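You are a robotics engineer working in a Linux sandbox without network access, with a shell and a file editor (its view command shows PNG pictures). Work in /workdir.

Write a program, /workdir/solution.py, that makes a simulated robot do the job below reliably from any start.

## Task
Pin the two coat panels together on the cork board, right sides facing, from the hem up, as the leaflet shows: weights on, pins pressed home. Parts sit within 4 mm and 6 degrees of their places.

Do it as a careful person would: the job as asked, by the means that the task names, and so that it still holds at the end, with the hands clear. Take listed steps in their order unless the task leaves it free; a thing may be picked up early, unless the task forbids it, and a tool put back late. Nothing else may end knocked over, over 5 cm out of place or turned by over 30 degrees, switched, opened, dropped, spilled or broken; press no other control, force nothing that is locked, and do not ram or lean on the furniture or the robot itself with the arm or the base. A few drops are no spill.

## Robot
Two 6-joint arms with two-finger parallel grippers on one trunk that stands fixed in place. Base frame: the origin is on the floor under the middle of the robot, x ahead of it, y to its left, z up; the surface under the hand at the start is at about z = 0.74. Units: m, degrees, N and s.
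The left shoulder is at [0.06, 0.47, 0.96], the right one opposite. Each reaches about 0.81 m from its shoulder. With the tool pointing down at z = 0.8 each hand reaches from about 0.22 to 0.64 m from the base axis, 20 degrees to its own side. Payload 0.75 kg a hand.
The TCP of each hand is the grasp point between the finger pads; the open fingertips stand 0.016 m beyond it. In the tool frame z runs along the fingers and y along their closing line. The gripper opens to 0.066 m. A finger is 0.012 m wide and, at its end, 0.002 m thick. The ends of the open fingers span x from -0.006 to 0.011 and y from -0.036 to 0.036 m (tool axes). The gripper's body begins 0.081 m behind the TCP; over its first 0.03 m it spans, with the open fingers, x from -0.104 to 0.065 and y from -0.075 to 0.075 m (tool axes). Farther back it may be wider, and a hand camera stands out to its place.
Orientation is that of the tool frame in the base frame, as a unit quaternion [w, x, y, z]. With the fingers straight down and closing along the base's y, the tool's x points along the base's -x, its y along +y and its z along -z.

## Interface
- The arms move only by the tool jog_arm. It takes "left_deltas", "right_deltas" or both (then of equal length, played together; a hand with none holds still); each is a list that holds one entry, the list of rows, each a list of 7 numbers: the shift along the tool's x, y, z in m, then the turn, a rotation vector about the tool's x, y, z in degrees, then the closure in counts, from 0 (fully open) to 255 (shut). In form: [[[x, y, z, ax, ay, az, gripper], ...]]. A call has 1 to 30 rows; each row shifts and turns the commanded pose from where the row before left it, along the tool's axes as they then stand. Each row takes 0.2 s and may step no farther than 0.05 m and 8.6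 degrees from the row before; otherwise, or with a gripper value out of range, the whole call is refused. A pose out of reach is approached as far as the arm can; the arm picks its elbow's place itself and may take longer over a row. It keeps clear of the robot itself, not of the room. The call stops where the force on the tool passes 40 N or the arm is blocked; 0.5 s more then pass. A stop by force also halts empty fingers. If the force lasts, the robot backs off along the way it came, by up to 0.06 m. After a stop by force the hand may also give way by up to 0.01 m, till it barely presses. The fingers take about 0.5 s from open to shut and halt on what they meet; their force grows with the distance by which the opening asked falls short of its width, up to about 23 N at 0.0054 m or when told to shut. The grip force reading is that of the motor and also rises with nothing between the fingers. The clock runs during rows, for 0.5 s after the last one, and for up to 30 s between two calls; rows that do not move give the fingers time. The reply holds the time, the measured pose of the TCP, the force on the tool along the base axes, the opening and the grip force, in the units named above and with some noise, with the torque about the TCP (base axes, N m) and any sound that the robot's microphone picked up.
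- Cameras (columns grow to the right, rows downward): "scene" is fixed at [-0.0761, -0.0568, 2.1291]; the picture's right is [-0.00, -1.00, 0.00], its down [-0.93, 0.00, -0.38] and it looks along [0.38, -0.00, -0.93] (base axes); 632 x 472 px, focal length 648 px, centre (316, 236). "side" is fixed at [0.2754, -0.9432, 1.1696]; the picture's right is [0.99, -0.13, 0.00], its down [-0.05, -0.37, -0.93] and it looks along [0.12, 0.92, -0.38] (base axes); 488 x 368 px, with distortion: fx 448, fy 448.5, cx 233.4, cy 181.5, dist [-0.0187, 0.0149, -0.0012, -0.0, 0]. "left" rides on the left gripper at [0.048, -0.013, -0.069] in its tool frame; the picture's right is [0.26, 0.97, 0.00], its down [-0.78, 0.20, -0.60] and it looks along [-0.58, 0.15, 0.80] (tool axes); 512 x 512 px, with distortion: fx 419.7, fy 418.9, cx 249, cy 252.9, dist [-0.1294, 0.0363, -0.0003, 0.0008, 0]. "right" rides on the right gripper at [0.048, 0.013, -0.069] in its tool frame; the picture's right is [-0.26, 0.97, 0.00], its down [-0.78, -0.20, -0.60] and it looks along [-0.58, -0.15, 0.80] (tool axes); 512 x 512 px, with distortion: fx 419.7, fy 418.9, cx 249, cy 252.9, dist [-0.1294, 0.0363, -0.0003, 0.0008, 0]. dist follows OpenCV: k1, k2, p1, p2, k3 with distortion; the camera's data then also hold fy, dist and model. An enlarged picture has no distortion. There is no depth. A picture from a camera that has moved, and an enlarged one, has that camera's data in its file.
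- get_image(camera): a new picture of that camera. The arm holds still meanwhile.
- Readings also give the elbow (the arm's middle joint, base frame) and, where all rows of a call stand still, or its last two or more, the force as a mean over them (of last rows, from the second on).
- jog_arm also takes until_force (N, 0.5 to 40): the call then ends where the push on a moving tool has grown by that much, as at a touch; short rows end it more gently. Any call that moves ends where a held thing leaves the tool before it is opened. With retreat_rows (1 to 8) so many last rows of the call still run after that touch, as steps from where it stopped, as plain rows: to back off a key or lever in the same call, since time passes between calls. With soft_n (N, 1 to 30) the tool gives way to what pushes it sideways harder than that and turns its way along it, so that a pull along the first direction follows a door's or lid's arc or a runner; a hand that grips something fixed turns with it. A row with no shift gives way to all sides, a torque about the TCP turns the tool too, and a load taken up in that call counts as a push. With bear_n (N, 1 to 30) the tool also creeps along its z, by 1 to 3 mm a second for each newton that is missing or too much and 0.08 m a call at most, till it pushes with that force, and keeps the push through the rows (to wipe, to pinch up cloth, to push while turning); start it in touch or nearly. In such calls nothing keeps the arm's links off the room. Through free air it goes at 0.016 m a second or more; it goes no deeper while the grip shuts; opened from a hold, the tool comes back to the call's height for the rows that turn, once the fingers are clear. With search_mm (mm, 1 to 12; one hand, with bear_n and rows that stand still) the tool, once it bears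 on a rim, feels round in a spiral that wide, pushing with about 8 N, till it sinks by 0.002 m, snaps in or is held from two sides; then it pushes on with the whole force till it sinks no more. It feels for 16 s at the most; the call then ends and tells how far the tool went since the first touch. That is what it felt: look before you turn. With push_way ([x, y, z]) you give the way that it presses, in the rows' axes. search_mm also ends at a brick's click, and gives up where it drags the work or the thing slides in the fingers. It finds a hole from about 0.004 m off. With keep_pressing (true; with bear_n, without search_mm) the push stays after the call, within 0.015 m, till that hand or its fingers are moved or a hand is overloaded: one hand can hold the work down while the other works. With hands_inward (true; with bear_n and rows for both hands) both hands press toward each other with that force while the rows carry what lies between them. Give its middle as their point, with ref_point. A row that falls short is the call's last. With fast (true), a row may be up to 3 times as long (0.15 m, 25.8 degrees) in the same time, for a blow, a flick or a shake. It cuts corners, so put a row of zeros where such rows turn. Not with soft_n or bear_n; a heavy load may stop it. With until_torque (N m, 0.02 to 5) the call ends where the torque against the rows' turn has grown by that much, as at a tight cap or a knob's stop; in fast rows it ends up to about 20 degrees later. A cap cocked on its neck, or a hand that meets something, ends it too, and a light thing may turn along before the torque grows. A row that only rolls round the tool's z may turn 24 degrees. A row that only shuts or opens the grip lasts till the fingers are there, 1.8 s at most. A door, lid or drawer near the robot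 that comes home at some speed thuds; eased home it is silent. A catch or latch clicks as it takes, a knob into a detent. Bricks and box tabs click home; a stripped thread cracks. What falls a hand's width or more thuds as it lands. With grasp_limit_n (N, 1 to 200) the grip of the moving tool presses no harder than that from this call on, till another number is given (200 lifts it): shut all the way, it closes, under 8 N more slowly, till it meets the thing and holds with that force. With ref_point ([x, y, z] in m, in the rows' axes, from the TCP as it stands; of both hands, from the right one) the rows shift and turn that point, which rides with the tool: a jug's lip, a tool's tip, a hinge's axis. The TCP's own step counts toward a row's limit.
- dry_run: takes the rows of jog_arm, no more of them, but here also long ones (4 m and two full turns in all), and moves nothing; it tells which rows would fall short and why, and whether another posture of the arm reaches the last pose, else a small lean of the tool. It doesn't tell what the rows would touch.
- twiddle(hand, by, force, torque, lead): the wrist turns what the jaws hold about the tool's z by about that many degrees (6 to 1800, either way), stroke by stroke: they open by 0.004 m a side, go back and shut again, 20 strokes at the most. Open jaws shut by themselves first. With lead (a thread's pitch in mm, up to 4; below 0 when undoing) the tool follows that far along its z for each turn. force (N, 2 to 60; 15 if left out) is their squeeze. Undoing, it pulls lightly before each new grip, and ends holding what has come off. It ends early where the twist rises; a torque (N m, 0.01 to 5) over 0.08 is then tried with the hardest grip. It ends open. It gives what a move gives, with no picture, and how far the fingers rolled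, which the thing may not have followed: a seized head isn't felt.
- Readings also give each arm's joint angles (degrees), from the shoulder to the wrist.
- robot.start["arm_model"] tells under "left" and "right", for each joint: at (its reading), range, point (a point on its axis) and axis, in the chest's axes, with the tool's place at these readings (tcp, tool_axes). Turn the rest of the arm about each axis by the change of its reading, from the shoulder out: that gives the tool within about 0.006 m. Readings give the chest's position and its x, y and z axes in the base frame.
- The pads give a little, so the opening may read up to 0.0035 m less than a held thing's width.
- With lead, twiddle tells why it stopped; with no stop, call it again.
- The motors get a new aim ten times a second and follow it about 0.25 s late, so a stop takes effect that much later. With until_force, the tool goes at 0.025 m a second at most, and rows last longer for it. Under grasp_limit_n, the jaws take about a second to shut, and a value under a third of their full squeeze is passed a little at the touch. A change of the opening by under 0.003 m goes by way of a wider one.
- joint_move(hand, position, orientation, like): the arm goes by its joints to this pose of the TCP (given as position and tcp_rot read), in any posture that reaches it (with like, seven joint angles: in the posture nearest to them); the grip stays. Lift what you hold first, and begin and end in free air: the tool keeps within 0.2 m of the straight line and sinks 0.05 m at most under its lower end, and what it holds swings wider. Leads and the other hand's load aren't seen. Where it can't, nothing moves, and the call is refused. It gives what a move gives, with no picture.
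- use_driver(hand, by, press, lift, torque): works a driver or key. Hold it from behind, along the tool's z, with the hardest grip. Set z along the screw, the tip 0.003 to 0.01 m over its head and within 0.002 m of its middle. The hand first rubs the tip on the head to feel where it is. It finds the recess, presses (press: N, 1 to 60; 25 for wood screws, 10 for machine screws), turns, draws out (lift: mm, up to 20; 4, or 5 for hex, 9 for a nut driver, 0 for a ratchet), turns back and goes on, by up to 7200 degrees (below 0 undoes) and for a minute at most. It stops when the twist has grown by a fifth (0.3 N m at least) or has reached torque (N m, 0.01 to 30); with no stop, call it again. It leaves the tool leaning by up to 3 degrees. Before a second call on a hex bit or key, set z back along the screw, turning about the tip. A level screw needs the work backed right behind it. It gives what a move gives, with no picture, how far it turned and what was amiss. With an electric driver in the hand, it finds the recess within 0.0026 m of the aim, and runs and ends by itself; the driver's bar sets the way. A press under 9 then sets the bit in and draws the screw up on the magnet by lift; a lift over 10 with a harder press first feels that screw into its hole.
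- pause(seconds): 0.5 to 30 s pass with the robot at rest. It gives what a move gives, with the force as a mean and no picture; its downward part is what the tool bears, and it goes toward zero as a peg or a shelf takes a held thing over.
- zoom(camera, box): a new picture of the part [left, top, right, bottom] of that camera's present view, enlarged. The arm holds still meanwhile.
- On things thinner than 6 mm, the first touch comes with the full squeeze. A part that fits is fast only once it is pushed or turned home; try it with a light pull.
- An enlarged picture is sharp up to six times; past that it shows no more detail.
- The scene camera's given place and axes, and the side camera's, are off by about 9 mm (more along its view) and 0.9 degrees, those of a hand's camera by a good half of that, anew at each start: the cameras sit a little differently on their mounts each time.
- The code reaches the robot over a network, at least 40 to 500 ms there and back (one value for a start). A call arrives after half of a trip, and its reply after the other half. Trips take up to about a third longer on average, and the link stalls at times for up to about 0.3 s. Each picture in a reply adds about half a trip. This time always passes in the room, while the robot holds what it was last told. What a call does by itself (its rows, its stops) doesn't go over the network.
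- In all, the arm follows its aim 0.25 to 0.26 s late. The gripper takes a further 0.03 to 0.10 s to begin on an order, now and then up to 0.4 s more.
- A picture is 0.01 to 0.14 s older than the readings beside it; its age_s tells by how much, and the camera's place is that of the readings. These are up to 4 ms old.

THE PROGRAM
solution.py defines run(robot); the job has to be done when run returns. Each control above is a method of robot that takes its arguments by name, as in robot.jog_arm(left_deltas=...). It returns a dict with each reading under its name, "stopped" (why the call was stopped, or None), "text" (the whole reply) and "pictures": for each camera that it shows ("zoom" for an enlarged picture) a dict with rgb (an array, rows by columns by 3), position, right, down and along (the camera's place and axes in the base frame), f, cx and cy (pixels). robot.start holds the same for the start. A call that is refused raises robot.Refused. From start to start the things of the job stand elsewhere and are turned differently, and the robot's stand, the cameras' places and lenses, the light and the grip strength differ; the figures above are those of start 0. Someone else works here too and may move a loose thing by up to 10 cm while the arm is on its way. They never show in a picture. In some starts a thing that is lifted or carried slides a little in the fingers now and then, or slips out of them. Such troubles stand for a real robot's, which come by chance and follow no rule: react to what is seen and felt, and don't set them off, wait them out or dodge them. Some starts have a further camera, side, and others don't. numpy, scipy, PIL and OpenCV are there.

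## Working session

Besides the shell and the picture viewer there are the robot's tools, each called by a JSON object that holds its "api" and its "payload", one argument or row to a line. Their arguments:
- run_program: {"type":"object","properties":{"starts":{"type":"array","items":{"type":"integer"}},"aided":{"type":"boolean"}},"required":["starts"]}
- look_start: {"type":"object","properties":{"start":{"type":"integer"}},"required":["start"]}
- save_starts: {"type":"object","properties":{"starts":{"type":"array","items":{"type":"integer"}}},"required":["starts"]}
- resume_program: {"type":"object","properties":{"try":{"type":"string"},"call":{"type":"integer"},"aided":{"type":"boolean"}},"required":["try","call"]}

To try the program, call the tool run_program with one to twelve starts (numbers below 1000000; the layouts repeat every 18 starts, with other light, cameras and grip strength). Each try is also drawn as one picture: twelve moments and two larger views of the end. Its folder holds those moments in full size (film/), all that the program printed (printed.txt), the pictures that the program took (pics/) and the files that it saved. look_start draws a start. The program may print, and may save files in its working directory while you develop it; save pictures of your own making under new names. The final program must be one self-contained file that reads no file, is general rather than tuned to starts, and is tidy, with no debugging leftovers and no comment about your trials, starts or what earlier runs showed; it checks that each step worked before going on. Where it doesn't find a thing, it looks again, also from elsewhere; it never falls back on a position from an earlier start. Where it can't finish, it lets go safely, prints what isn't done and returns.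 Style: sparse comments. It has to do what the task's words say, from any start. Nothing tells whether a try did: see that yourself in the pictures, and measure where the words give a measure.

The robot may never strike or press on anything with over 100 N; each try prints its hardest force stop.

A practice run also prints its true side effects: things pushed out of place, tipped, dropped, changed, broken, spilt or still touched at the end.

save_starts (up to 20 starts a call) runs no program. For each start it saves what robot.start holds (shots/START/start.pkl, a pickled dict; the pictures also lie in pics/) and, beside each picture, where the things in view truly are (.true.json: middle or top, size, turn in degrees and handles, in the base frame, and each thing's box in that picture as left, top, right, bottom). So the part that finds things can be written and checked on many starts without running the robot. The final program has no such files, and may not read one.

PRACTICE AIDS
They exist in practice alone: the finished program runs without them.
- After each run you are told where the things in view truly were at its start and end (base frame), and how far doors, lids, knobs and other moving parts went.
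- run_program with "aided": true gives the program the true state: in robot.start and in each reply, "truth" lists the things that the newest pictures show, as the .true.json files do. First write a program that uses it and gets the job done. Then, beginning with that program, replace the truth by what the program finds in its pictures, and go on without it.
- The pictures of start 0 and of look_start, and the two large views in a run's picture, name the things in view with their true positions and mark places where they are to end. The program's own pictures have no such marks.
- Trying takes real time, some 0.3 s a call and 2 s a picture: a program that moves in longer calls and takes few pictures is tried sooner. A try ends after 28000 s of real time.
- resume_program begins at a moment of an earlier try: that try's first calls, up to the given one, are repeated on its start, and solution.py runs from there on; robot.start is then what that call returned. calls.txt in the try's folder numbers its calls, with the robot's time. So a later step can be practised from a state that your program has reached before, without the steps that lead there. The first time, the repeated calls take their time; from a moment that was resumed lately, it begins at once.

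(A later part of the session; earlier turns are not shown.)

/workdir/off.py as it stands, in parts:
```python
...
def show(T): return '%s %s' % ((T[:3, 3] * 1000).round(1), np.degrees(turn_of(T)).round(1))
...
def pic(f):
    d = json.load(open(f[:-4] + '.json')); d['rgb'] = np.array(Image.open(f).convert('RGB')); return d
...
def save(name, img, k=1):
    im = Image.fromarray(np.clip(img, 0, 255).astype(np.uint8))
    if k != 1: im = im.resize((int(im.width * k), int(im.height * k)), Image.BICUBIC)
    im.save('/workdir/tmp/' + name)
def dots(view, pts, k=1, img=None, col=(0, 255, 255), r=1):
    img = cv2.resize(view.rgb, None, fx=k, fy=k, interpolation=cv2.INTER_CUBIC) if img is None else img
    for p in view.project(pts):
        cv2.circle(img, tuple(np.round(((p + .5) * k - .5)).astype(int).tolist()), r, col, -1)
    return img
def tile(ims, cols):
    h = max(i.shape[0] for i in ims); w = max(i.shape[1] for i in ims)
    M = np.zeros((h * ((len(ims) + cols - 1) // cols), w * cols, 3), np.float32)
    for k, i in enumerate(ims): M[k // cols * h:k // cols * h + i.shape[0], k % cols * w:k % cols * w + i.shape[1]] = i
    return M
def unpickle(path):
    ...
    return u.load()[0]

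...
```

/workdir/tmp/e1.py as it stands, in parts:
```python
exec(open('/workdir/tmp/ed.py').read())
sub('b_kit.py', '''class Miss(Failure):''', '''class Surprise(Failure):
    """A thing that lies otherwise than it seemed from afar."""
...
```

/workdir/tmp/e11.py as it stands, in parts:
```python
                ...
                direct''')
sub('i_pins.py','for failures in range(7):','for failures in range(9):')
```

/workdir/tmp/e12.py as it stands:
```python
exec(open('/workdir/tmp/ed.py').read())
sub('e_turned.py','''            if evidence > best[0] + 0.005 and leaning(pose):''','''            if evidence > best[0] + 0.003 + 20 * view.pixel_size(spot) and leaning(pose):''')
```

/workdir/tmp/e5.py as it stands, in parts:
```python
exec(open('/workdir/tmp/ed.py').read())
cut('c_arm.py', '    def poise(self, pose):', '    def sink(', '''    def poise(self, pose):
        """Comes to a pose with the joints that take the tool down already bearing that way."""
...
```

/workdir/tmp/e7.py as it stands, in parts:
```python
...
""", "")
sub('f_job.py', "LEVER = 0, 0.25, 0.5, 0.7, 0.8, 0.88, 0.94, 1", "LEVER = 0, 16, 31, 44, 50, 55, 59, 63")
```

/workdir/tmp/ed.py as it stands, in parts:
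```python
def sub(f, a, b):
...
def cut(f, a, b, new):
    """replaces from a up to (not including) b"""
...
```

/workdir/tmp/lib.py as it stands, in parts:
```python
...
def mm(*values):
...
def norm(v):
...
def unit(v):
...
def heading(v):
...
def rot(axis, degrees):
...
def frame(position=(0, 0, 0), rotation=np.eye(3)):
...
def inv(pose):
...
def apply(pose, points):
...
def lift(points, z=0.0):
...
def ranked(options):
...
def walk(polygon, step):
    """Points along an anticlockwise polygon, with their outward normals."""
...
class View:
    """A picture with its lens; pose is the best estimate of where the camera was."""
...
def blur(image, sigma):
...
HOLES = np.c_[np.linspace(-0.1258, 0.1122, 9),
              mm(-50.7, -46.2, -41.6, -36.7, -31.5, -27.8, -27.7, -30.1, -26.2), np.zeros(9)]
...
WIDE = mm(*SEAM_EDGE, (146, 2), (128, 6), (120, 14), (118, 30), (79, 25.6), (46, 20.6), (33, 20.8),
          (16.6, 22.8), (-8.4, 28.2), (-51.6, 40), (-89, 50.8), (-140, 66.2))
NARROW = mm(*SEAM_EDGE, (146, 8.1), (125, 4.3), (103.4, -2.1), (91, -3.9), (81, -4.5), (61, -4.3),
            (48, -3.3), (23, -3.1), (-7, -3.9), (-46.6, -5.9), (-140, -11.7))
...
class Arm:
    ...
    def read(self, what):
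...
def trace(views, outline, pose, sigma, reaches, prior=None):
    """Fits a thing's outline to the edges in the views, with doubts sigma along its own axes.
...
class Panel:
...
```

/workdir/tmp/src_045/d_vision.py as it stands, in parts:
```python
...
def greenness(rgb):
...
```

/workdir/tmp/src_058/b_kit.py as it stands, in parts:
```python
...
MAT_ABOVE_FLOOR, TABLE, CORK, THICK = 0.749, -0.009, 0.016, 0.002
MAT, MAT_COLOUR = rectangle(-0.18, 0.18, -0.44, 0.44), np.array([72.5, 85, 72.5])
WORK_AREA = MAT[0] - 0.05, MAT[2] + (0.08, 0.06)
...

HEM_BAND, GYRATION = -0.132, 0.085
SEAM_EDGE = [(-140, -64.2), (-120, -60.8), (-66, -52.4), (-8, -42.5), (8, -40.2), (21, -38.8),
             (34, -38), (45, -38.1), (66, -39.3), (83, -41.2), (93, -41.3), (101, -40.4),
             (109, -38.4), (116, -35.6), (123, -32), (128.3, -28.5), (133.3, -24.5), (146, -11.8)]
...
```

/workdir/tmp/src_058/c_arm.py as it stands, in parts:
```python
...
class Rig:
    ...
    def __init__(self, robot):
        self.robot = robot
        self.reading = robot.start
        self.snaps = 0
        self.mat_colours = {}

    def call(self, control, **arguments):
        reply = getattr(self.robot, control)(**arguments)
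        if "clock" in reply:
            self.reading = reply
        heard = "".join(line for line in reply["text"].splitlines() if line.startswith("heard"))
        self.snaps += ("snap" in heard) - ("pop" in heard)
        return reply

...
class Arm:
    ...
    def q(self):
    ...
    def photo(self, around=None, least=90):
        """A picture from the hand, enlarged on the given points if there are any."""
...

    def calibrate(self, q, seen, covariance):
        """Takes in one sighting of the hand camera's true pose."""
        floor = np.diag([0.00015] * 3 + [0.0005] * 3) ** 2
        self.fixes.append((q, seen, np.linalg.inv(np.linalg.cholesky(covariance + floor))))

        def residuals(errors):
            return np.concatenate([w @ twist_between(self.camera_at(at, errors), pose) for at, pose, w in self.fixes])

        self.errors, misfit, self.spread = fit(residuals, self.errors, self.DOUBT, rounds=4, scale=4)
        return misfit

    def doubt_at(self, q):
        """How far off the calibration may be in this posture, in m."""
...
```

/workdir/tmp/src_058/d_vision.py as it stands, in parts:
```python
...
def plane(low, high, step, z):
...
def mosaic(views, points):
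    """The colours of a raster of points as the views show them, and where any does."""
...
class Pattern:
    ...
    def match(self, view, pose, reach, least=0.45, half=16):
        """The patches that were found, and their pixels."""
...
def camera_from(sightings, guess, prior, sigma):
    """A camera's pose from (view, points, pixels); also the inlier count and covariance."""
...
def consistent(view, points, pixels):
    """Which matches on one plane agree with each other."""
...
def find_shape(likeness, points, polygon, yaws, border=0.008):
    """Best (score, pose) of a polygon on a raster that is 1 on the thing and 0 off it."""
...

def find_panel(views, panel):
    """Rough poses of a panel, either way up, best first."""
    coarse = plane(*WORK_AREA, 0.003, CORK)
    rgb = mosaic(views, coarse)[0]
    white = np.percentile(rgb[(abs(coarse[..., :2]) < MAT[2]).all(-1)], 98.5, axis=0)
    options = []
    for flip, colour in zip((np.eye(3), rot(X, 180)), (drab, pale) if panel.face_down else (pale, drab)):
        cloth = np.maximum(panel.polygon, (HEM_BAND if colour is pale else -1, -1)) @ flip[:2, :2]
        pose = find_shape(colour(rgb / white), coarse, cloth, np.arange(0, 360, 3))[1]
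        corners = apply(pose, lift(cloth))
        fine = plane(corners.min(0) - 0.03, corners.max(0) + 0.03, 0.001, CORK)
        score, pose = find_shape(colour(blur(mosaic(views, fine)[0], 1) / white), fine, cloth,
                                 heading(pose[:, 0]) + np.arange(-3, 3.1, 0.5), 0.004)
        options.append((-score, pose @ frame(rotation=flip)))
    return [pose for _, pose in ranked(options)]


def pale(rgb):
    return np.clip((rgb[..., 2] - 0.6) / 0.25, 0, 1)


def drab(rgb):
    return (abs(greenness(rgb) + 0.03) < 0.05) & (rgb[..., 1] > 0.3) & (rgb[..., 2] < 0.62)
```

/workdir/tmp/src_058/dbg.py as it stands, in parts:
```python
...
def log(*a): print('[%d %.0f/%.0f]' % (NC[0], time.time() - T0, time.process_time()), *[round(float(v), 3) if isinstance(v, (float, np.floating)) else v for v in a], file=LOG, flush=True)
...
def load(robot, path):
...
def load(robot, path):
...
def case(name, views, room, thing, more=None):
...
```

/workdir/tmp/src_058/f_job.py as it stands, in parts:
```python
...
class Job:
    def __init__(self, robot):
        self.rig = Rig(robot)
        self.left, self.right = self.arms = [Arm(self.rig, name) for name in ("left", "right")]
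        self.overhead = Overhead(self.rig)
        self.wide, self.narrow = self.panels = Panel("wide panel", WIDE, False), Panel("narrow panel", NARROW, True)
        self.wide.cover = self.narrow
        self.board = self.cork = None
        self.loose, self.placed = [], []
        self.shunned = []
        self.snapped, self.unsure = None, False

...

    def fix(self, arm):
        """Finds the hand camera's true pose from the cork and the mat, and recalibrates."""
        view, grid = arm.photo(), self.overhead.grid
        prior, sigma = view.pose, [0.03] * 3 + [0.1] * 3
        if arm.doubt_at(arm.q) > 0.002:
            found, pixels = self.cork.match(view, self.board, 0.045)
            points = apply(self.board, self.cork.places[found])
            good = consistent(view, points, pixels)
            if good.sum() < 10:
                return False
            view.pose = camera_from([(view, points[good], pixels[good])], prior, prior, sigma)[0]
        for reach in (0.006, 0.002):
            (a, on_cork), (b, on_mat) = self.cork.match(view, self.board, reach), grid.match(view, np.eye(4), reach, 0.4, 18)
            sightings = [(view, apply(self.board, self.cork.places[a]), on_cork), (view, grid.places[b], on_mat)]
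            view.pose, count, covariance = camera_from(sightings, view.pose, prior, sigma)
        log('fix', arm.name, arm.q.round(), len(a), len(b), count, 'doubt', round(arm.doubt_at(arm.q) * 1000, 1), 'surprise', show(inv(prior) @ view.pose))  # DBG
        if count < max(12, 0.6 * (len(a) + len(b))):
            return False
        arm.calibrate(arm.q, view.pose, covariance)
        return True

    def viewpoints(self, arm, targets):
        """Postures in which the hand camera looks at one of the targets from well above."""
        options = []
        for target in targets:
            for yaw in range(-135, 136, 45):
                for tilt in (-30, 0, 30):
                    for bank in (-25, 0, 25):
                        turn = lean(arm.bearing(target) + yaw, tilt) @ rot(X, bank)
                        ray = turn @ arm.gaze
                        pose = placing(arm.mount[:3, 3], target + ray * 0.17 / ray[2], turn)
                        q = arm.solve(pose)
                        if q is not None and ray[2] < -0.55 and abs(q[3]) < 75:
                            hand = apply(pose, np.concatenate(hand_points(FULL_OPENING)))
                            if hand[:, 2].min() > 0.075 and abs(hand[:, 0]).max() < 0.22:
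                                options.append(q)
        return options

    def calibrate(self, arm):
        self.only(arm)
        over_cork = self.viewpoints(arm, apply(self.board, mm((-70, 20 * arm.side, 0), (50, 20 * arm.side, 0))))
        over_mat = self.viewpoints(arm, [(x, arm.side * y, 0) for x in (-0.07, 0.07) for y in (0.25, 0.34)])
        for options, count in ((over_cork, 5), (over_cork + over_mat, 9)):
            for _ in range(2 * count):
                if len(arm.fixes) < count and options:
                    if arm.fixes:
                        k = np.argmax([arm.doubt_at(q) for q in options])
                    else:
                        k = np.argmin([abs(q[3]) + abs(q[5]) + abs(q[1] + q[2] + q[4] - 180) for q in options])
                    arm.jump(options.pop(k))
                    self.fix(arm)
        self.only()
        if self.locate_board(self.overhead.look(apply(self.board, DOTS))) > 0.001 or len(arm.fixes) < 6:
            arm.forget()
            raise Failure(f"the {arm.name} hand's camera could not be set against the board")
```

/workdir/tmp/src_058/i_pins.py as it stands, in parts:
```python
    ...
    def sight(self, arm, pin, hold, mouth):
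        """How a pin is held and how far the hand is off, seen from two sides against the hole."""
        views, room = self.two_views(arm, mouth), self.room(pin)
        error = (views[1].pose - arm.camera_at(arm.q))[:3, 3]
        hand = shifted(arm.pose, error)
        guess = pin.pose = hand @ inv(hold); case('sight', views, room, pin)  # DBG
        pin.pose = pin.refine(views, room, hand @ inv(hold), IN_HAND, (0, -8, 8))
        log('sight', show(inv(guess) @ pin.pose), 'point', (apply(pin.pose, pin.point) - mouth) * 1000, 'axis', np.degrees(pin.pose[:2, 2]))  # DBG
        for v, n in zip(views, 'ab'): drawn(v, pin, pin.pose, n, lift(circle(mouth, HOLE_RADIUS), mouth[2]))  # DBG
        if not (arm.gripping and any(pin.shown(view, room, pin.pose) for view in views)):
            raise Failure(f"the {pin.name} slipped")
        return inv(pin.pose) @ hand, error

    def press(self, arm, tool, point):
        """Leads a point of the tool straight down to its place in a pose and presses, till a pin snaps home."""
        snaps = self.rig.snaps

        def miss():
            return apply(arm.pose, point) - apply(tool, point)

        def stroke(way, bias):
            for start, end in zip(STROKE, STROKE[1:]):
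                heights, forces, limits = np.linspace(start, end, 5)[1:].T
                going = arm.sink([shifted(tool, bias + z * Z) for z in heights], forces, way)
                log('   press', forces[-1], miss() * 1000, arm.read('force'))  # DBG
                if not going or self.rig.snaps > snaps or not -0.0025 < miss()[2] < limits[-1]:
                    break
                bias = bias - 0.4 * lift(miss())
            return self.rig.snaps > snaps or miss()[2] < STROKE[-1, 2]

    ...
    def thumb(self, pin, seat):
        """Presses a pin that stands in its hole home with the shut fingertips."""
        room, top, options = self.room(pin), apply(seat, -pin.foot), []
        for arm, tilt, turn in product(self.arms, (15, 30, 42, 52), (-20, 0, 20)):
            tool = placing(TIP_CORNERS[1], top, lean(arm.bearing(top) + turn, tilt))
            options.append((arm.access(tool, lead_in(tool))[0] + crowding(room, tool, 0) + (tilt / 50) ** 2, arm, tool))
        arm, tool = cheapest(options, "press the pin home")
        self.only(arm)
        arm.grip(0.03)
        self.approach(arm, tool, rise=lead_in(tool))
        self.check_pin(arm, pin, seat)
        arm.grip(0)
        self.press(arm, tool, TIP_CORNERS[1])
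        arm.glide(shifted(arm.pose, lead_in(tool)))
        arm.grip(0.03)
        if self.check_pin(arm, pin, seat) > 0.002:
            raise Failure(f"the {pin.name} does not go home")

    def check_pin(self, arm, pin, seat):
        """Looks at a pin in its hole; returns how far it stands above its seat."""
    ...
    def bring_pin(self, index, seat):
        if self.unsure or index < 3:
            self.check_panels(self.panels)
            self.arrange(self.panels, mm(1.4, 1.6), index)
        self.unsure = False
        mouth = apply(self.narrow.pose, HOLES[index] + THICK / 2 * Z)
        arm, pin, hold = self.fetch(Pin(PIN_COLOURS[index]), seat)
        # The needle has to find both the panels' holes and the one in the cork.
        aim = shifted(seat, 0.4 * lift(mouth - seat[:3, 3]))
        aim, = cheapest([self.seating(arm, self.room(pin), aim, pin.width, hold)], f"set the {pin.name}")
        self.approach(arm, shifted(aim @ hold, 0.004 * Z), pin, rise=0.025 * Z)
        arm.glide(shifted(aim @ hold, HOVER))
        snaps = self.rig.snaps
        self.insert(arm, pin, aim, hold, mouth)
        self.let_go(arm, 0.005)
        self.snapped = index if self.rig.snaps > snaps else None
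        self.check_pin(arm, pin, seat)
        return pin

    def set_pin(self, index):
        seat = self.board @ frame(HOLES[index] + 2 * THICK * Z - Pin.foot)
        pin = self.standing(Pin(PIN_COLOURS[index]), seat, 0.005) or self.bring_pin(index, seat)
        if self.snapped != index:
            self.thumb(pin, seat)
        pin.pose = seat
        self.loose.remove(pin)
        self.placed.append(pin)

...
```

View /workdir/tmp/m.png

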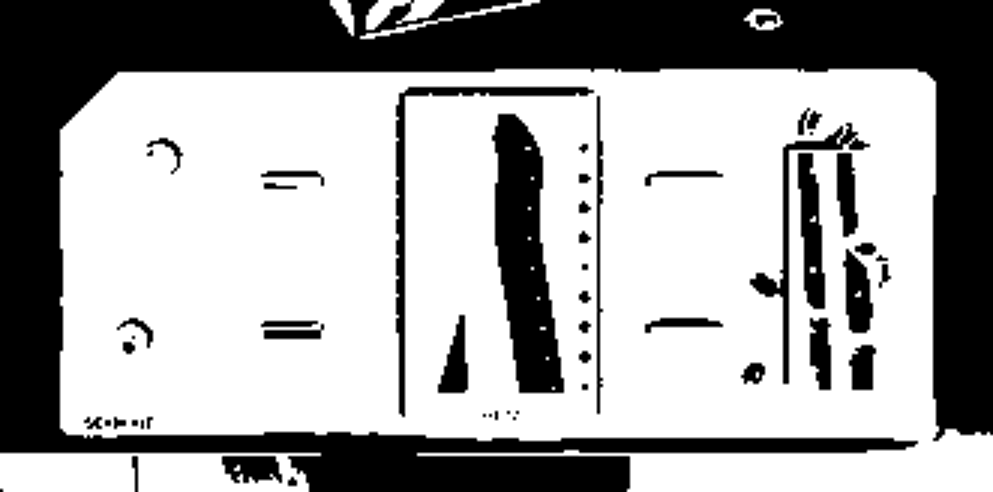

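```bash
cd /workdir && cat > tmp/e.py <<'EOF'
exec(open('/workdir/tmp/ed.py').read())
sub('d_vision.py', '''    return (abs(greenness(rgb) + 0.03) < 0.05) & (rgb[..., 1] > 0.3) & (rgb[..., 2] < 0.62)
''', '''    return (norm(unit(rgb) - unit(WRONG_SIDE)) < 0.035) & (abs(rgb[..., 1] - WRONG_SIDE[1]) < 0.25)
''')
sub('b_kit.py', '''HEM_BAND, GYRATION = -0.132, 0.085
''', '''HEM_BAND, GYRATION = -0.132, 0.085
WRONG_SIDE = np.array([0.6, 0.56, 0.49])
''')
EOF
python3 tmp/e.py; cat > tmp/t87.py <<'EOF'
exec(open('/workdir/off.py').read())
ims=[]
for run in sorted(glob.glob('/workdir/runs/058_*')):
    name=os.path.basename(run)
    job = unpickle(name+'/step4.pkl')
    fs = sorted(glob.glob(run+'/pics/*_zoom.png'), key=lambda f:int(os.path.basename(f).split('_')[0]))
    eye=job.overhead.lens.given[:3,3]
    fs=[f for f in fs if norm(np.array(json.load(open(f[:-4]+'.json'))['position'])-eye)<0.01][-10:]
    g = MAT_COLOUR / np.median(job.rig.mat_colours['scene'][:9],0)
    views=[View(pic(f),g) for f in fs]
    for v in views: v.pose=job.overhead.lens.pose
    coarse = plane(*WORK_AREA, 0.003, CORK)
    rgb = mosaic(views, coarse)[0]
    white = np.percentile(rgb[(abs(coarse[..., :2]) < MAT[2]).all(-1)], 98.5, axis=0)
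    c=rgb/white
    i,j=((mm(30,-12 if '87' not in name else 30)-WORK_AREA[0])/0.003).round().astype(int)
    print(name, c[i-3:i+4,j].mean(0), [show(inv(job.board)@p) for p in find_panel(views, job.narrow)])
    ims.append(np.dstack([drab(c)*255]*3)[::-1,::-1])
save('m.png', tile(ims,4))
EOF
python3 tmp/t87.py
```

```text
058_start100 [0.62 0.59 0.53] ['[ 2.   0.9 -0. ] [-0.   0.   0.5]', '[ 53.3 499.   -0. ] [179.7  10.3  -0. ]']
058_start73 [0.6  0.56 0.49] ['[ 2.  -0.1 -0. ] [-0.  0.  0.]', '[-32.9 501.9  -0. ] [179.5  13.4  -0. ]']
058_start76 [0.62 0.58 0.51] ['[ 2.  -1.1 -0. ] [-0.  0.  0.]', '[ -3.8 498.   -0. ] [179.8   9.5  -0. ]']
058_start77 [0.74 0.68 0.53] ['[-64.9 502.9  -0. ] [179.4  14.2  -0. ]', '[  43.8 -476.6   -0. ] [  0.   0. 169.]']
058_start80 [0.58 0.57 0.51] ['[ 1.9  1.9 -0. ] [-0.  0.  0.]', '[ 53.2 501.   -0. ] [179.7  11.   -0. ]']
058_start81 [0.66 0.63 0.54] ['[-1. -1. -0.] [0. 0. 0.]', '[ 50.2 502.1  -0. ] [-179.5  -13.4    0. ]']
058_start84 [0.71 0.64 0.51] ['[ 59.4 500.9  -0. ] [179.7  11.   -0. ]', '[220.2 142.6  -0. ] [ -0.  -0. -99.]']
058_start85 [0.59 0.56 0.49] ['[-188.7  391.8   -0. ] [ -0.  -0. -92.]', '[ 81.6 502.   -0. ] [179.7  11.    0. ]']
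058_start86 [0.64 0.6  0.52] ['[ 0.  -0.1 -0. ] [-0. -0.  0.]', '[ 81.5 501.   -0. ] [179.7  10.2   0. ]']
058_start87 [0.62 0.58 0.51] ['[ 6.  44.9 -0. ] [0. 0. 0.]', '[10.6  0.4 -0. ] [  14.9 -179.4   -0. ]']
058_start89 [0.61 0.57 0.49] ['[-1.  -0.1 -0. ] [-0.  0.  0.]', '[ 56.4 470.   -0. ] [179.8   9.4  -0. ]']
058_start93 [0.64 0.6  0.53] ['[-2.1 -2.2 -0. ] [-0.  0.  0.]', '[-33.6 501.9  -0. ] [179.5  13.4  -0. ]']
```

View /workdir/tmp/m.png

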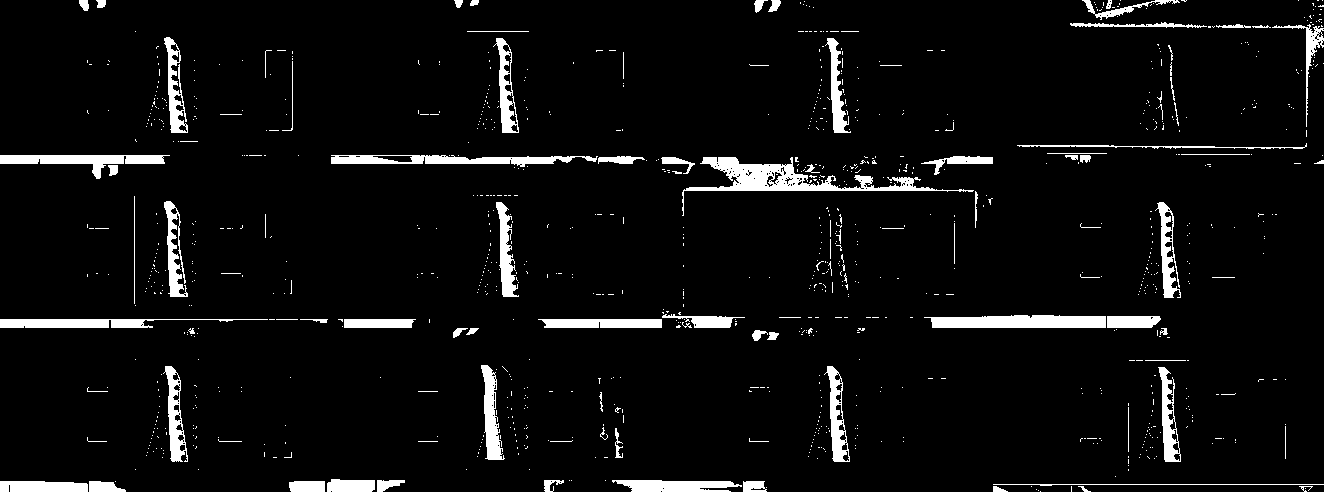

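```bash
cd /workdir && sed -i 's/print(name, c\[i-3:i+4,j\].mean(0), .*/print(name, white.round(), rgb[i-3:i+4,j].mean(0).round(), (unit(rgb[i-3:i+4,j].mean(0))*100).round(1), [(unit(rgb[a-2:a+3,b-2:b+3].mean((0,1)))*100).round(1) for a,b in ((mm((230,-300),(0,75),(0,-335))-WORK_AREA[0])\/0.003).round().astype(int)])/' tmp/t87.py && python3 tmp/t87.py
```

```text
058_start100 [203. 190. 164.] [125. 113.  87.] [66.2 59.4 45.8] [array([61.9, 59.4, 51.3], dtype=float32), array([74.8, 56.2, 35.4], dtype=float32), array([71.8, 58.3, 38. ], dtype=float32)]
058_start73 [197. 185. 159.] [117. 104.  78.] [66.8 59.5 44.7] [array([62. , 59.6, 51. ], dtype=float32), array([75.3, 55.8, 34.9], dtype=float32), array([71.9, 58.5, 37.7], dtype=float32)]
058_start76 [201. 189. 162.] [124. 111.  83.] [66.9 59.4 44.7] [array([62. , 59.5, 51.2], dtype=float32), array([75.1, 55.8, 35.2], dtype=float32), array([71.8, 58.4, 37.9], dtype=float32)]
058_start77 [157. 157. 153.] [116. 106.  81.] [65.7 60.  45.7] [array([59.9, 59.5, 53.6], dtype=float32), array([73.6, 57.3, 36.1], dtype=float32), array([70.3, 59.4, 39.1], dtype=float32)]
058_start80 [208. 191. 164.] [121. 109.  83.] [66.4 59.4 45.4] [array([62.2, 59.6, 50.9], dtype=float32), array([75.4, 55.7, 34.8], dtype=float32), array([72. , 58.3, 37.6], dtype=float32)]
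058_start81 [191. 181. 158.] [126. 114.  85.] [66.4 59.8 45. ] [array([61.3, 59.5, 52. ], dtype=float32), array([74.6, 56.3, 35.5], dtype=float32), array([71.4, 58.6, 38.3], dtype=float32)]
058_start84 [213. 213. 200.] [151. 137. 103.] [66.  60.1 45. ] [array([61.2, 59. , 52.7], dtype=float32), array([73.2, 57.4, 36.8], dtype=float32), array([68.7, 59.8, 41.4], dtype=float32)]
058_start85 [201. 188. 161.] [119. 106.  79.] [67.  59.5 44.5] [array([0., 0., 0.], dtype=float32), array([74.6, 56.2, 35.7], dtype=float32), array([71.5, 58.2, 38.8], dtype=float32)]
058_start86 [229. 218. 189.] [145. 130.  97.] [66.6 59.7 44.7] [array([61.8, 59.3, 51.7], dtype=float32), array([74.3, 56.3, 36.2], dtype=float32), array([70.9, 58.2, 39.7], dtype=float32)]
058_start87 [217. 208. 179.] [135. 121.  91.] [66.5 59.8 44.8] [array([61.6, 59.7, 51.4], dtype=float32), array([74.7, 56.2, 35.5], dtype=float32), array([71. , 58.6, 39. ], dtype=float32)]
058_start89 [214. 203. 176.] [130. 116.  87.] [66.9 59.5 44.6] [array([61.6, 59.4, 51.8], dtype=float32), array([74.7, 56.2, 35.5], dtype=float32), array([0., 0., 0.], dtype=float32)]
058_start93 [198. 186. 160.] [126. 112.  84.] [66.8 59.5 44.6] [array([62. , 59.6, 51. ], dtype=float32), array([75. , 56. , 35.2], dtype=float32), array([71.9, 58.5, 37.5], dtype=float32)]
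```

```bash
cd /workdir && grep -h "PIN \|snap\|STEP\|press 14" runs/058_start80/log.txt | tr -s ' ' | cut -c1-110 | sed -n '9,70p'; grep TRUTH runs/058_start80/log.txt | tail -1| tr -s ' '; grep -n "IN_HOLE\|IN_HAND" src/e_turned.py; echo; for d in runs/058_*; do echo $d $(grep -c "press the pin home" $d/log.txt) $(grep END $d/log.txt); done; grep -h "PIN " runs/058_start{100,85,81,73}/log.txt | tr -s ' ' | awk -F'[][]' '{print $4}' | awk '{printf "%s ",$3}'
```

```text
[237 1129/134] press 14.0 [ 0.36 0.07 -0. ] [0.3, -1.1, 20.8]
[241 1151/135] PIN 1 [-0. 1.73 3.64] [ 2.36 -0.35]
[245 1159/136] PIN 1 [ 0.83 -0.23 2.84] [2.63 0.34]
[257 1223/136] press 14.0 [-0.02 1.07 3.6 ] [-2.3, -1.6, 25.0]
[261 1243/136] PIN 1 [0.36 0.22 3.2 ] [1.19 0.13]
[276 1314/167] PIN 1 [0.72 0.48 1.56] [1.61 0.91]
[289 1410/167] press 14.0 [ 0.67 -0.18 3.81] [-1.7, -2.6, 24.6]
[293 1426/168] PIN 1 [0.79 0.43 1.45] [1.32 0.97]
[293 1426/168] STEP 8 set pin 1 True clock 639.1
[329 1659/183] press 14.0 [-0.18 0.33 -1.19] [-2.5, -0.8, 19.2]
[333 1698/183] PIN 2 [-1.2 0.71 3.26] [-0.58 -1.61]
[337 1709/183] PIN 2 [ 0.94 -0.28 2.58] [0.71 0.91]
[348 1854/184] press 14.0 [ 0.38 -0.51 3.36] [-1.8, -1.8, 22.6]
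[352 1871/184] PIN 2 [0.68 0.68 1.37] [1.82 1.06]
[352 1871/184] STEP 9 set pin 2 True clock 757.4
[391 2170/202] press 14.0 [ 0.75 0.14 -0.53] [-1.3, -0.8, 19.5]
[395 2198/202] PIN 3 [-0.87 1.61 1.72] [-0. -0.77]
[399 2204/203] PIN 3 [0.62 0.26 1.14] [1.06 1.42]
[408 2279/203] press 14.0 [-0.25 -1.03 2.85] [-6.9, -7.6, 19.6]
[412 2295/204] PIN 3 [0.33 0.17 2.67] [ 0.31 -0.12]
[427 2365/238] PIN 3 [0.49 0.22 1.21] [0.41 0.21]
[437 2436/239] press 14.0 [ 0.54 -0.23 2.59] [2.1, 2.5, 24.9]
[441 2450/239] PIN 3 [0.24 0.4 1.7 ] [0.79 0.74]
[441 2451/239] STEP 10 set pin 3 True clock 945.4
[472 2613/254] press 14.0 [-0.15 -0.29 -3.72] [0.2, 1.3, 14.6]
[476 2654/255] PIN 4 [-0.64 0.94 1.36] [0.55 0.28]
[480 2666/255] PIN 4 [0.51 0.08 0.99] [0.49 0.13]
[489 2771/256] press 14.0 [ 0.85 -1.35 2.25] [-8.6, -11.2, 20.4]
[493 2794/256] PIN 4 [0.33 0.23 1.07] [1.17 0.63]
[493 2794/256] STEP 11 set pin 4 True clock 1057.2
[535 3024/271] press 14.0 [ 0.18 -0.26 -0.62] [-1.6, -1.4, 18.5]
[539 3049/272] PIN 5 [0.12 0.68 0.66] [1.24 1.99]
[543 3056/273] PIN 5 [ 0.38 -0.03 0.83] [0.77 0.49]
[557 3137/273] press 14.0 [ 0.32 -0.91 1.59] [4.5, 4.7, 24.0]
[561 3160/273] PIN 5 [ 0.49 -0.08 0.08] [ 0.48 -0.55]
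[561 3160/273] STEP 12 set pin 5 True clock 1193.3
[595 3409/283] press 14.0 [ 0.5 -0.95 -1.06] [-1.3, -1.6, 16.3]
[599 3436/283] PIN 6 [-0.27 -0.06 -0.19] [ 0.17 -0.92]
[603 3443/284] PIN 6 [ 1.19 -0.89 0.85] [0.64 1.05]
[621 3547/284] press 14.0 [ 0.3 -0.49 1.28] [7.4, 7.2, 20.3]
[625 3564/284] PIN 6 [ 0.27 -0.23 0.65] [ 0.7 -0.67]
[625 3564/284] STEP 13 set pin 6 True clock 1324.8
[679 3826/312] press 14.0 [ 0.51 -0.67 -0.01] [3.0, 0.2, 13.1]
[683 3845/312] PIN 7 [-0.6 -0.46 -0.82] [-0.21 -1.53]
[687 3854/313] PIN 7 [ 0.32 -0.17 0.3 ] [0.62 0.08]
[694 3871/313] NOTE jog_arm ['heard: snap']
[698 3889/314] PIN 7 [-0.03 -0.1 -0.12] [0.51 0.23]
[698 3889/314] STEP 14 set pin 7 True clock 1482.2
[754 4276/340] NOTE jog_arm ['heard: snap']
[758 4303/340] PIN 8 [-0.2 -0.19 -0.74] [0.82 0.06]
[758 4303/340] STEP 15 set pin 8 True clock 1617.0
[818 4732/361] NOTE jog_arm ['heard: snap']
[822 4768/361] PIN 9 [ 0.26 1.17 -0.84] [ 1.16 -0.58]
[822 4768/361] STEP 16 set pin 9 True clock 1754.3
[833 4833/410] STEP 17 look the work over True clock 1762.1
[833 4833/410] STEP 18 check weight 1 True clock 1762.1
[833 4833/411] STEP 19 check weight 2 True clock 1762.1
[835 4865/411] END True snaps 3
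[835 4865/411] TRUTH side [ 5 3 14] 0/0 front [ 3 -26 18] 0/1 b[ 0 2 31]/0 b[ 3 2 31]/0 p[ 2 1 20]/1 p[ 1 1 25]/0 p[ 1 2 22]/0 p[ 1 2 26]/0 p[ 2 2 23]/0 p[ 1 2 24]/1 p[ 1 2 22]/0 p[ 1 2 23]/0
6:IN_HAND = np.array([0.002, 0.0008, 0.002, 0.02, 0.08, 0])
7:IN_HOLE = np.array([0.001, 0.001, 0.003, 0.04, 0.04, 0])

runs/058_start100 0 [620 3800/346] END True snaps 9
runs/058_start73 0 [599 3660/272] END True snaps 9
runs/058_start76 0 [620 3394/381] END True snaps 9
runs/058_start77 14 [806 4411/614] END False snaps 0
runs/058_start80 9 [835 4865/411] END True snaps 3
runs/058_start81 0 [543 3311/280] END True snaps 9
runs/058_start84 0 [721 4891/509] END True snaps 9
runs/058_start85 0 [534 3362/265] END True snaps 9
runs/058_start86 0 [560 3471/288] END True snaps 9
runs/058_start87 0 [229 784/107] END False snaps 0
runs/058_start89 0 [605 3412/333] END True snaps 9
runs/058_start93 0 [572 3585/354] END True snaps 9
-1.24 -1.25 -1.63 -0.99 -0.36 -0.55 -1.3 -0.93 -0.98 -0.16 -0.6 0.17 0.27 -0.99 -0.85 -0.79 -0.61 -0.35 -1.62 -0.58 -0.17 -0.81 -1.24 -0.16 -0.73 -0.59 -0.21 -0.58 -1.25 -0.71 -0.85 -1.5 -1.46 -0.72 -0.51 -0.61 
```

```bash
cd /workdir && grep -h "heard" runs/05*/log.txt | sed 's/.*heard/heard/' | sort | uniq -c; cat > tmp/e.py <<'EOF'
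exec(open('/workdir/tmp/ed.py').read())
# colours
sub('b_kit.py', '''WRONG_SIDE = np.array([0.6, 0.56, 0.49])
''', '''WRONG_SIDE = np.array([0.665, 0.596, 0.45])
''')
cut('d_vision.py', 'def find_panel(', None, '''def find_panel(views, panel):
    """Rough poses of a panel, either way up, best first."""
    coarse = plane(*WORK_AREA, 0.003, CORK)
    rgb, on_mat = mosaic(views, coarse)[0], (abs(coarse[..., :2]) < MAT[2]).all(-1)
    white = np.percentile(rgb[on_mat, 2], 98.5)

    def pale(colours):
        return np.clip((colours[..., 2] / white - 0.6) / 0.25, 0, 1)

    def drab(colours):
        return (norm(unit(colours) - WRONG_SIDE) < 0.03) & (colours[..., 1] > 70)

    options = []
    for flip, colour in zip((np.eye(3), rot(X, 180)), (drab, pale) if panel.face_down else (pale, drab)):
        cloth = np.maximum(panel.polygon, (HEM_BAND if colour is pale else -1, -1)) @ flip[:2, :2]
        pose = find_shape(colour(rgb) * np.where(on_mat, 1, 0.7), coarse, cloth, np.arange(0, 360, 3))[1]
        corners = apply(pose, lift(cloth))
        fine = plane(corners.min(0) - 0.03, corners.max(0) + 0.03, 0.001, CORK)
        score, pose = find_shape(colour(blur(mosaic(views, fine)[0], 1)), fine, cloth,
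                                 heading(pose[:, 0]) + np.arange(-3, 3.1, 0.5), 0.004)
        options.append((-score, pose @ frame(rotation=flip)))
    return [pose for _, pose in ranked(options)]
''')
# snaps
sub('c_arm.py', '''        self.snaps = 0
''', '''        self.snapped = False
        self.snaps = 0  # DBG
''')
sub('c_arm.py', '''        self.snaps += ("snap" in heard) - ("pop" in heard)
''', '''        self.snaps += ("snap" in heard) - ("pop" in heard)  # DBG
        self.snapped = "snap" in heard or self.snapped and "pop" not in heard
''')
sub('f_job.py', 'self.snapped, self.unsure = None, False', 'self.unsure = False')
sub('i_pins.py', '''        snaps = self.rig.snaps

        def miss''', '''        def miss''')
sub('i_pins.py', 'if not going or self.rig.snaps > snaps or', 'if not going or self.rig.snapped or')
sub('i_pins.py', 'return self.rig.snaps > snaps or', 'return self.rig.snapped or')
sub('i_pins.py', '''        snaps = self.rig.snaps
        self.insert''', '''        self.rig.snapped = False
        self.insert''')
sub('i_pins.py', '''        self.snapped = index if self.rig.snaps > snaps else None
''', '')
sub('i_pins.py', '''        if self.snapped != index:
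            self.thumb(pin, seat)
        pin.pose = seat
''', '''        if not self.rig.snapped:
            self.thumb(pin, seat)
        pin.pose, self.rig.snapped = seat, False
''')
sub('i_pins.py', 'if self.check_pin(arm, pin, seat) > 0.002:', 'if self.check_pin(arm, pin, seat) > 0.0003 and not self.rig.snapped:')
sub('i_pins.py', "        guess = pin.pose = hand @ inv(hold); case('sight', views, room, pin)  # DBG", "        guess = pin.pose = hand @ inv(hold); case('sight', views, room, pin)  # DBG")
# camera fix without recalibration
cut('f_job.py', '    def fix(self, arm):', '    def viewpoints', '''    def fix(self, arm):
        """A hand's picture with its true pose from the cork and the mat, and its covariance; or None."""
        view, grid = arm.photo(), self.overhead.grid
        prior, sigma = view.pose, [0.03] * 3 + [0.1] * 3
        if arm.doubt_at(arm.q) > 0.002:
            found, pixels = self.cork.match(view, self.board, 0.045)
            points = apply(self.board, self.cork.places[found])
            good = consistent(view, points, pixels)
            if good.sum() < 10:
                return None
            view.pose = camera_from([(view, points[good], pixels[good])], prior, prior, sigma)[0]
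        for reach in (0.006, 0.002):
            (a, on_cork), (b, on_mat) = self.cork.match(view, self.board, reach), grid.match(view, np.eye(4), reach, 0.4, 18)
            sightings = [(view, apply(self.board, self.cork.places[a]), on_cork), (view, grid.places[b], on_mat)]
            view.pose, count, covariance = camera_from(sightings, view.pose, prior, sigma)
        log('fix', arm.name, arm.q.round(), len(a), len(b), count, 'doubt', round(arm.doubt_at(arm.q) * 1000, 1), 'surprise', show(inv(prior) @ view.pose))  # DBG
        return (view, covariance) if count >= max(12, 0.6 * (len(a) + len(b))) else None

''')
sub('f_job.py', '''                    self.fix(arm)
''', '''                    if fix := self.fix(arm):
                        arm.calibrate(*fix)
''')
sub('c_arm.py', 'def calibrate(self, q, seen, covariance):', 'def calibrate(self, view, covariance):')
sub('c_arm.py', 'self.fixes.append((q, seen, np', 'self.fixes.append((self.q, view.pose, np')
EOF
python3 tmp/e.py; grep -n "snaps" src/*.py | grep -v DBG
```

```text
    208 heard: snap']
src/i_pins.py:44:        """Leads a point of the tool straight down to its place in a pose and presses, till a pin snaps home."""
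```

```bash
cd /workdir && grep -H "glance 0\.[0-7]" runs/05[3-8]*/log.txt | tr -s ' ' | cut -c1-130; cat > tmp/t77.py <<'EOF'
exec(open('/workdir/off.py').read())
import time
def load(path):
    packed, r, kind, (name, sigma), pose = pickle.load(open(path,'rb')); d=packed[0]
    v = View(dict(rgb=d['rgb'], f=1, cx=0, cy=0, right=X, down=Y, along=Z, position=X)); d.pop('rgb'); v.__dict__.update(d)
    return v, Panel(name, NARROW if 'narrow' in name else WIDE, 'narrow' in name), pose, sigma
v,panel,pose,sigma=load('/workdir/runs/058_start77/c120_glance.pkl')
res=[]
t=time.time()
for dx in mm(-12,-6,0,6,12):
  for dz in mm(-4,0,4):
    g=pose@frame((dx,0,dz))
    p,s=trace([v],panel.outline,g,np.array(sigma)*2.5,mm(6,3,2.4,1.5,1),pose); res.append((-s,p))
    print(dx,dz,round(s,2),show(inv(pose)@p))
print(time.time()-t)
p=ranked(res)[0][1]
save('m.png', tile([dots(v,apply(q,np.r_[walk(panel.polygon,.005)[0],HOLES]),1) for q in (pose,p)],2))
EOF
python3 tmp/t77.py
```

```text
runs/056_start82/log.txt:[148 759/220] glance 0.307 [0.1 3.1 0. ] [-0.4 0.7 -2.1]
runs/056_start82/log.txt:[208 976/247] glance 0.745 [0.2 0.1 0.4] [ 0.5 0.1 -0.1]
runs/056_start82/log.txt:[219 1013/248] glance 0.792 [ 0. -0.3 0.5] [-0.2 -0.2 -0.1]
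runs/056_start88/log.txt:[113 428/58] glance 0.743 [-0. -0.1 1.2] [ 1.4 -0.2 -0. ]
runs/058_start100/log.txt:[149 759/105] glance 0.745 [ 0.1 -0.3 -0.5] [ 0.3 0.4 -0.1]
runs/058_start73/log.txt:[96 439/59] glance 0.791 [-0.2 0. 0.2] [ 0.5 -0. -0.1]
runs/058_start73/log.txt:[104 465/59] glance 0.798 [ 1.4 -1.1 -0.3] [-0.4 -0.1 -0.3]
runs/058_start76/log.txt:[116 527/64] glance 0.74 [ 0.1 -0.1 0.1] [-0. 0.4 -0. ]
runs/058_start77/log.txt:[68 406/58] glance 0.446 [ 3.3 0.3 -1.1] [ 1.2 -3.5 -0.7]
runs/058_start77/log.txt:[120 605/65] glance 0.563 [-2.6 -0.6 -3.2] [-0.2 4.3 -0.6]
runs/058_start81/log.txt:[95 460/64] glance 0.795 [ 0.1 -0.3 0.9] [ 1.8 0.3 -0. ]
runs/058_start85/log.txt:[97 421/62] glance 0.796 [-0.1 -0. 0.4] [ 0.9 0.1 -0. ]
runs/058_start85/log.txt:[110 459/64] glance 0.776 [ 0.3 -0.1 1. ] [ 0.6 0.4 -0.1]
runs/058_start86/log.txt:[90 464/62] glance 0.797 [0.6 0.3 0.9] [ 0.5 0.2 -0.1]
runs/058_start89/log.txt:[98 456/62] glance 0.778 [-0.1 0.1 0.5] [ 1.1 0. -0. ]
runs/058_start89/log.txt:[111 493/64] glance 0.772 [ 0.4 -0. 0.9] [ 0. 0.8 -0.1]
-0.012 -0.004 0.44 [-2.1  0.9 -9.9] [9.4 2.6 0.5]
-0.012 0.0 0.44 [ -1.9   1.  -11.8] [7.2 2.5 0.4]
-0.012 0.004 0.42 [ -6.1   1.  -17.5] [-4.5  1.   0.4]
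-0.006 -0.004 0.42 [ 3.   0.9 -7.2] [13.9  3.8  0.2]
-0.006 0.0 0.46 [ -1.9   0.9 -10.3] [9.2 2.8 0.4]
-0.006 0.004 0.42 [ -0.4   1.1 -11.7] [8.  2.1 0.6]
0.0 -0.004 0.44 [ 0.5  1.  -7.9] [12.4  2.7  0.7]
0.0 0.0 0.42 [-3.   1.1 -8.8] [9.7 0.3 1.4]
0.0 0.004 0.42 [4.6 0.6 0.5] [4.7 1.2 0.6]
0.006 -0.004 0.46 [  3.2   1.1 -10.9] [10.4  4.1 -0.1]
0.006 0.0 0.34 [-0.8 -0.4  7.1] [12.  -4.2  0.4]
0.006 0.004 0.4 [ 7.4  1.  -6.1] [-3.3  0.4  0.6]
0.012 -0.004 0.42 [  5.    1.6 -24.3] [-19.3  -0.2   0.4]
0.012 0.0 0.33 [ 9.7  0.  -9.3] [-13.6  -4.3  -1.9]
0.012 0.004 0.42 [ 7.9  0.9 -5.7] [-2.7  0.5  0.5]
0.3183777332305908
```

View /workdir/tmp/m.png

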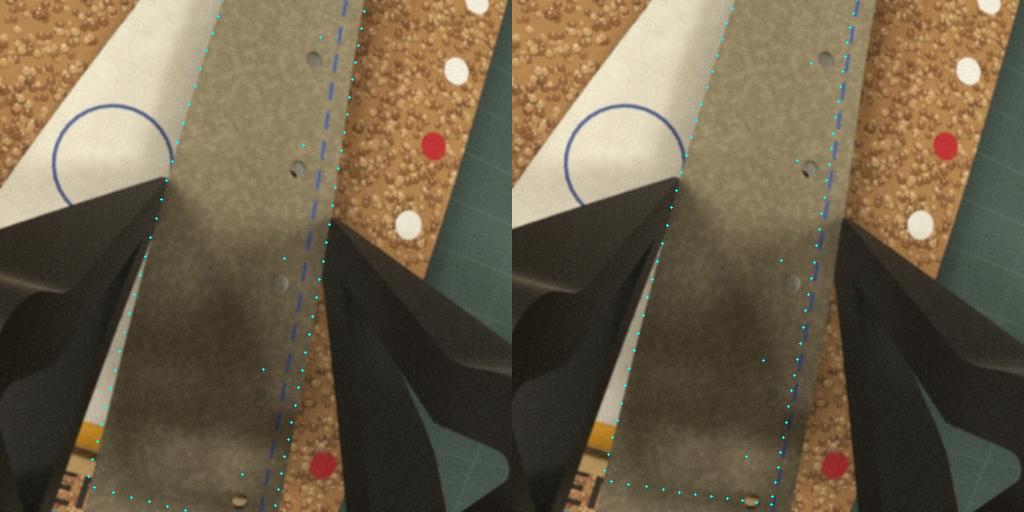

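```bash
cd /workdir && cat > tmp/t77.py <<'EOF'
exec(open('/workdir/off.py').read())
import time
def load(path):
    packed, r, kind, (name, sigma), pose = pickle.load(open(path,'rb')); d=packed[0]
    v = View(dict(rgb=d['rgb'], f=1, cx=0, cy=0, right=X, down=Y, along=Z, position=X)); d.pop('rgb'); v.__dict__.update(d)
    return v, Panel(name, NARROW if 'narrow' in name else WIDE, 'narrow' in name), pose, sigma
ims=[]
for c in ('058_start77/c120','058_start77/c068','056_start82/c148'):
  v,panel,pose,sigma=load('/workdir/runs/%s_glance.pkl'%c)
  res=[]
  t=time.time()
  for dx in np.arange(-.015,.0151,.003):
    for dz in mm(-3,0,3):
      g=pose@frame((dx,0,dz))
      p,s=trace([v],panel.outline,g,sigma,mm(2.4,1.5,1)); res.append((-s,p,dx,dz))
  print(c,sigma,time.time()-t)
  for s,p,dx,dz in ranked(res)[:5]: print(round(-s,2),round(dx*1000),dz,show(inv(pose)@p))
  p=ranked(res)[0][1]
  ims.append(dots(v,apply(p,np.r_[walk(panel.polygon,.005)[0],HOLES]),1))
save('m.png', tile(ims,3))
EOF
python3 tmp/t77.py
```

```text
058_start77/c120 (0.003, 0.002, 0.002, 0.03, 0.05, 0.03) 0.7154738903045654
0.74 -6 0.003 [-7.2 -0.2 -1.2] [-1.7  0.2  0.7]
0.72 -6 0.0 [-7.2 -0.2 -1.6] [-2.3  0.3  0.6]
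0.71 -9 0.003 [-7.1 -0.2 -2. ] [-2.6  0.7  0.5]
0.7 -9 0.0 [-7.2 -0.2 -1.5] [-2.2  0.2  0.7]
0.67 -6 -0.003 [-7.1 -0.2 -2.5] [-4.1 -0.4  0.7]
058_start77/c068 (0.003, 0.002, 0.002, 0.03, 0.05, 0.03) 0.7767024040222168
0.39 -3 0.003 [ 6.2 -3.4  1.5] [ 1.8 -1.7  1.8]
0.38 -9 0.003 [ 4.1 -4.   1.1] [ 1.9 -1.9  2.2]
0.37 0 0.003 [ 7.9 -3.2  1.8] [ 2.3 -1.6  1.6]
0.35 -6 0.003 [ 5.2 -3.3  1.3] [ 1.5 -1.7  1.9]
0.3 9 0.003 [1.9 1.8 4.2] [-0.8  0.9 -1.5]
056_start82/c148 (0.003, 0.002, 0.002, 0.03, 0.05, 0.03) 0.6669657230377197
0.34 -12 -0.003 [-12.9   1.4  -1.3] [-1.   1.  -0.8]
0.33 -15 -0.003 [-21.    2.8  -0.7] [-4.2  0.8 -1.3]
0.31 -15 0.0 [-7.7 -1.6 -3. ] [ 4.2 -1.5  0.1]
0.31 -9 -0.003 [-13.3   1.6  -1.2] [-1.1  1.  -0.9]
0.31 -12 0.003 [-18.5  -0.1   4.9] [-1.8  0.2  0.4]
```

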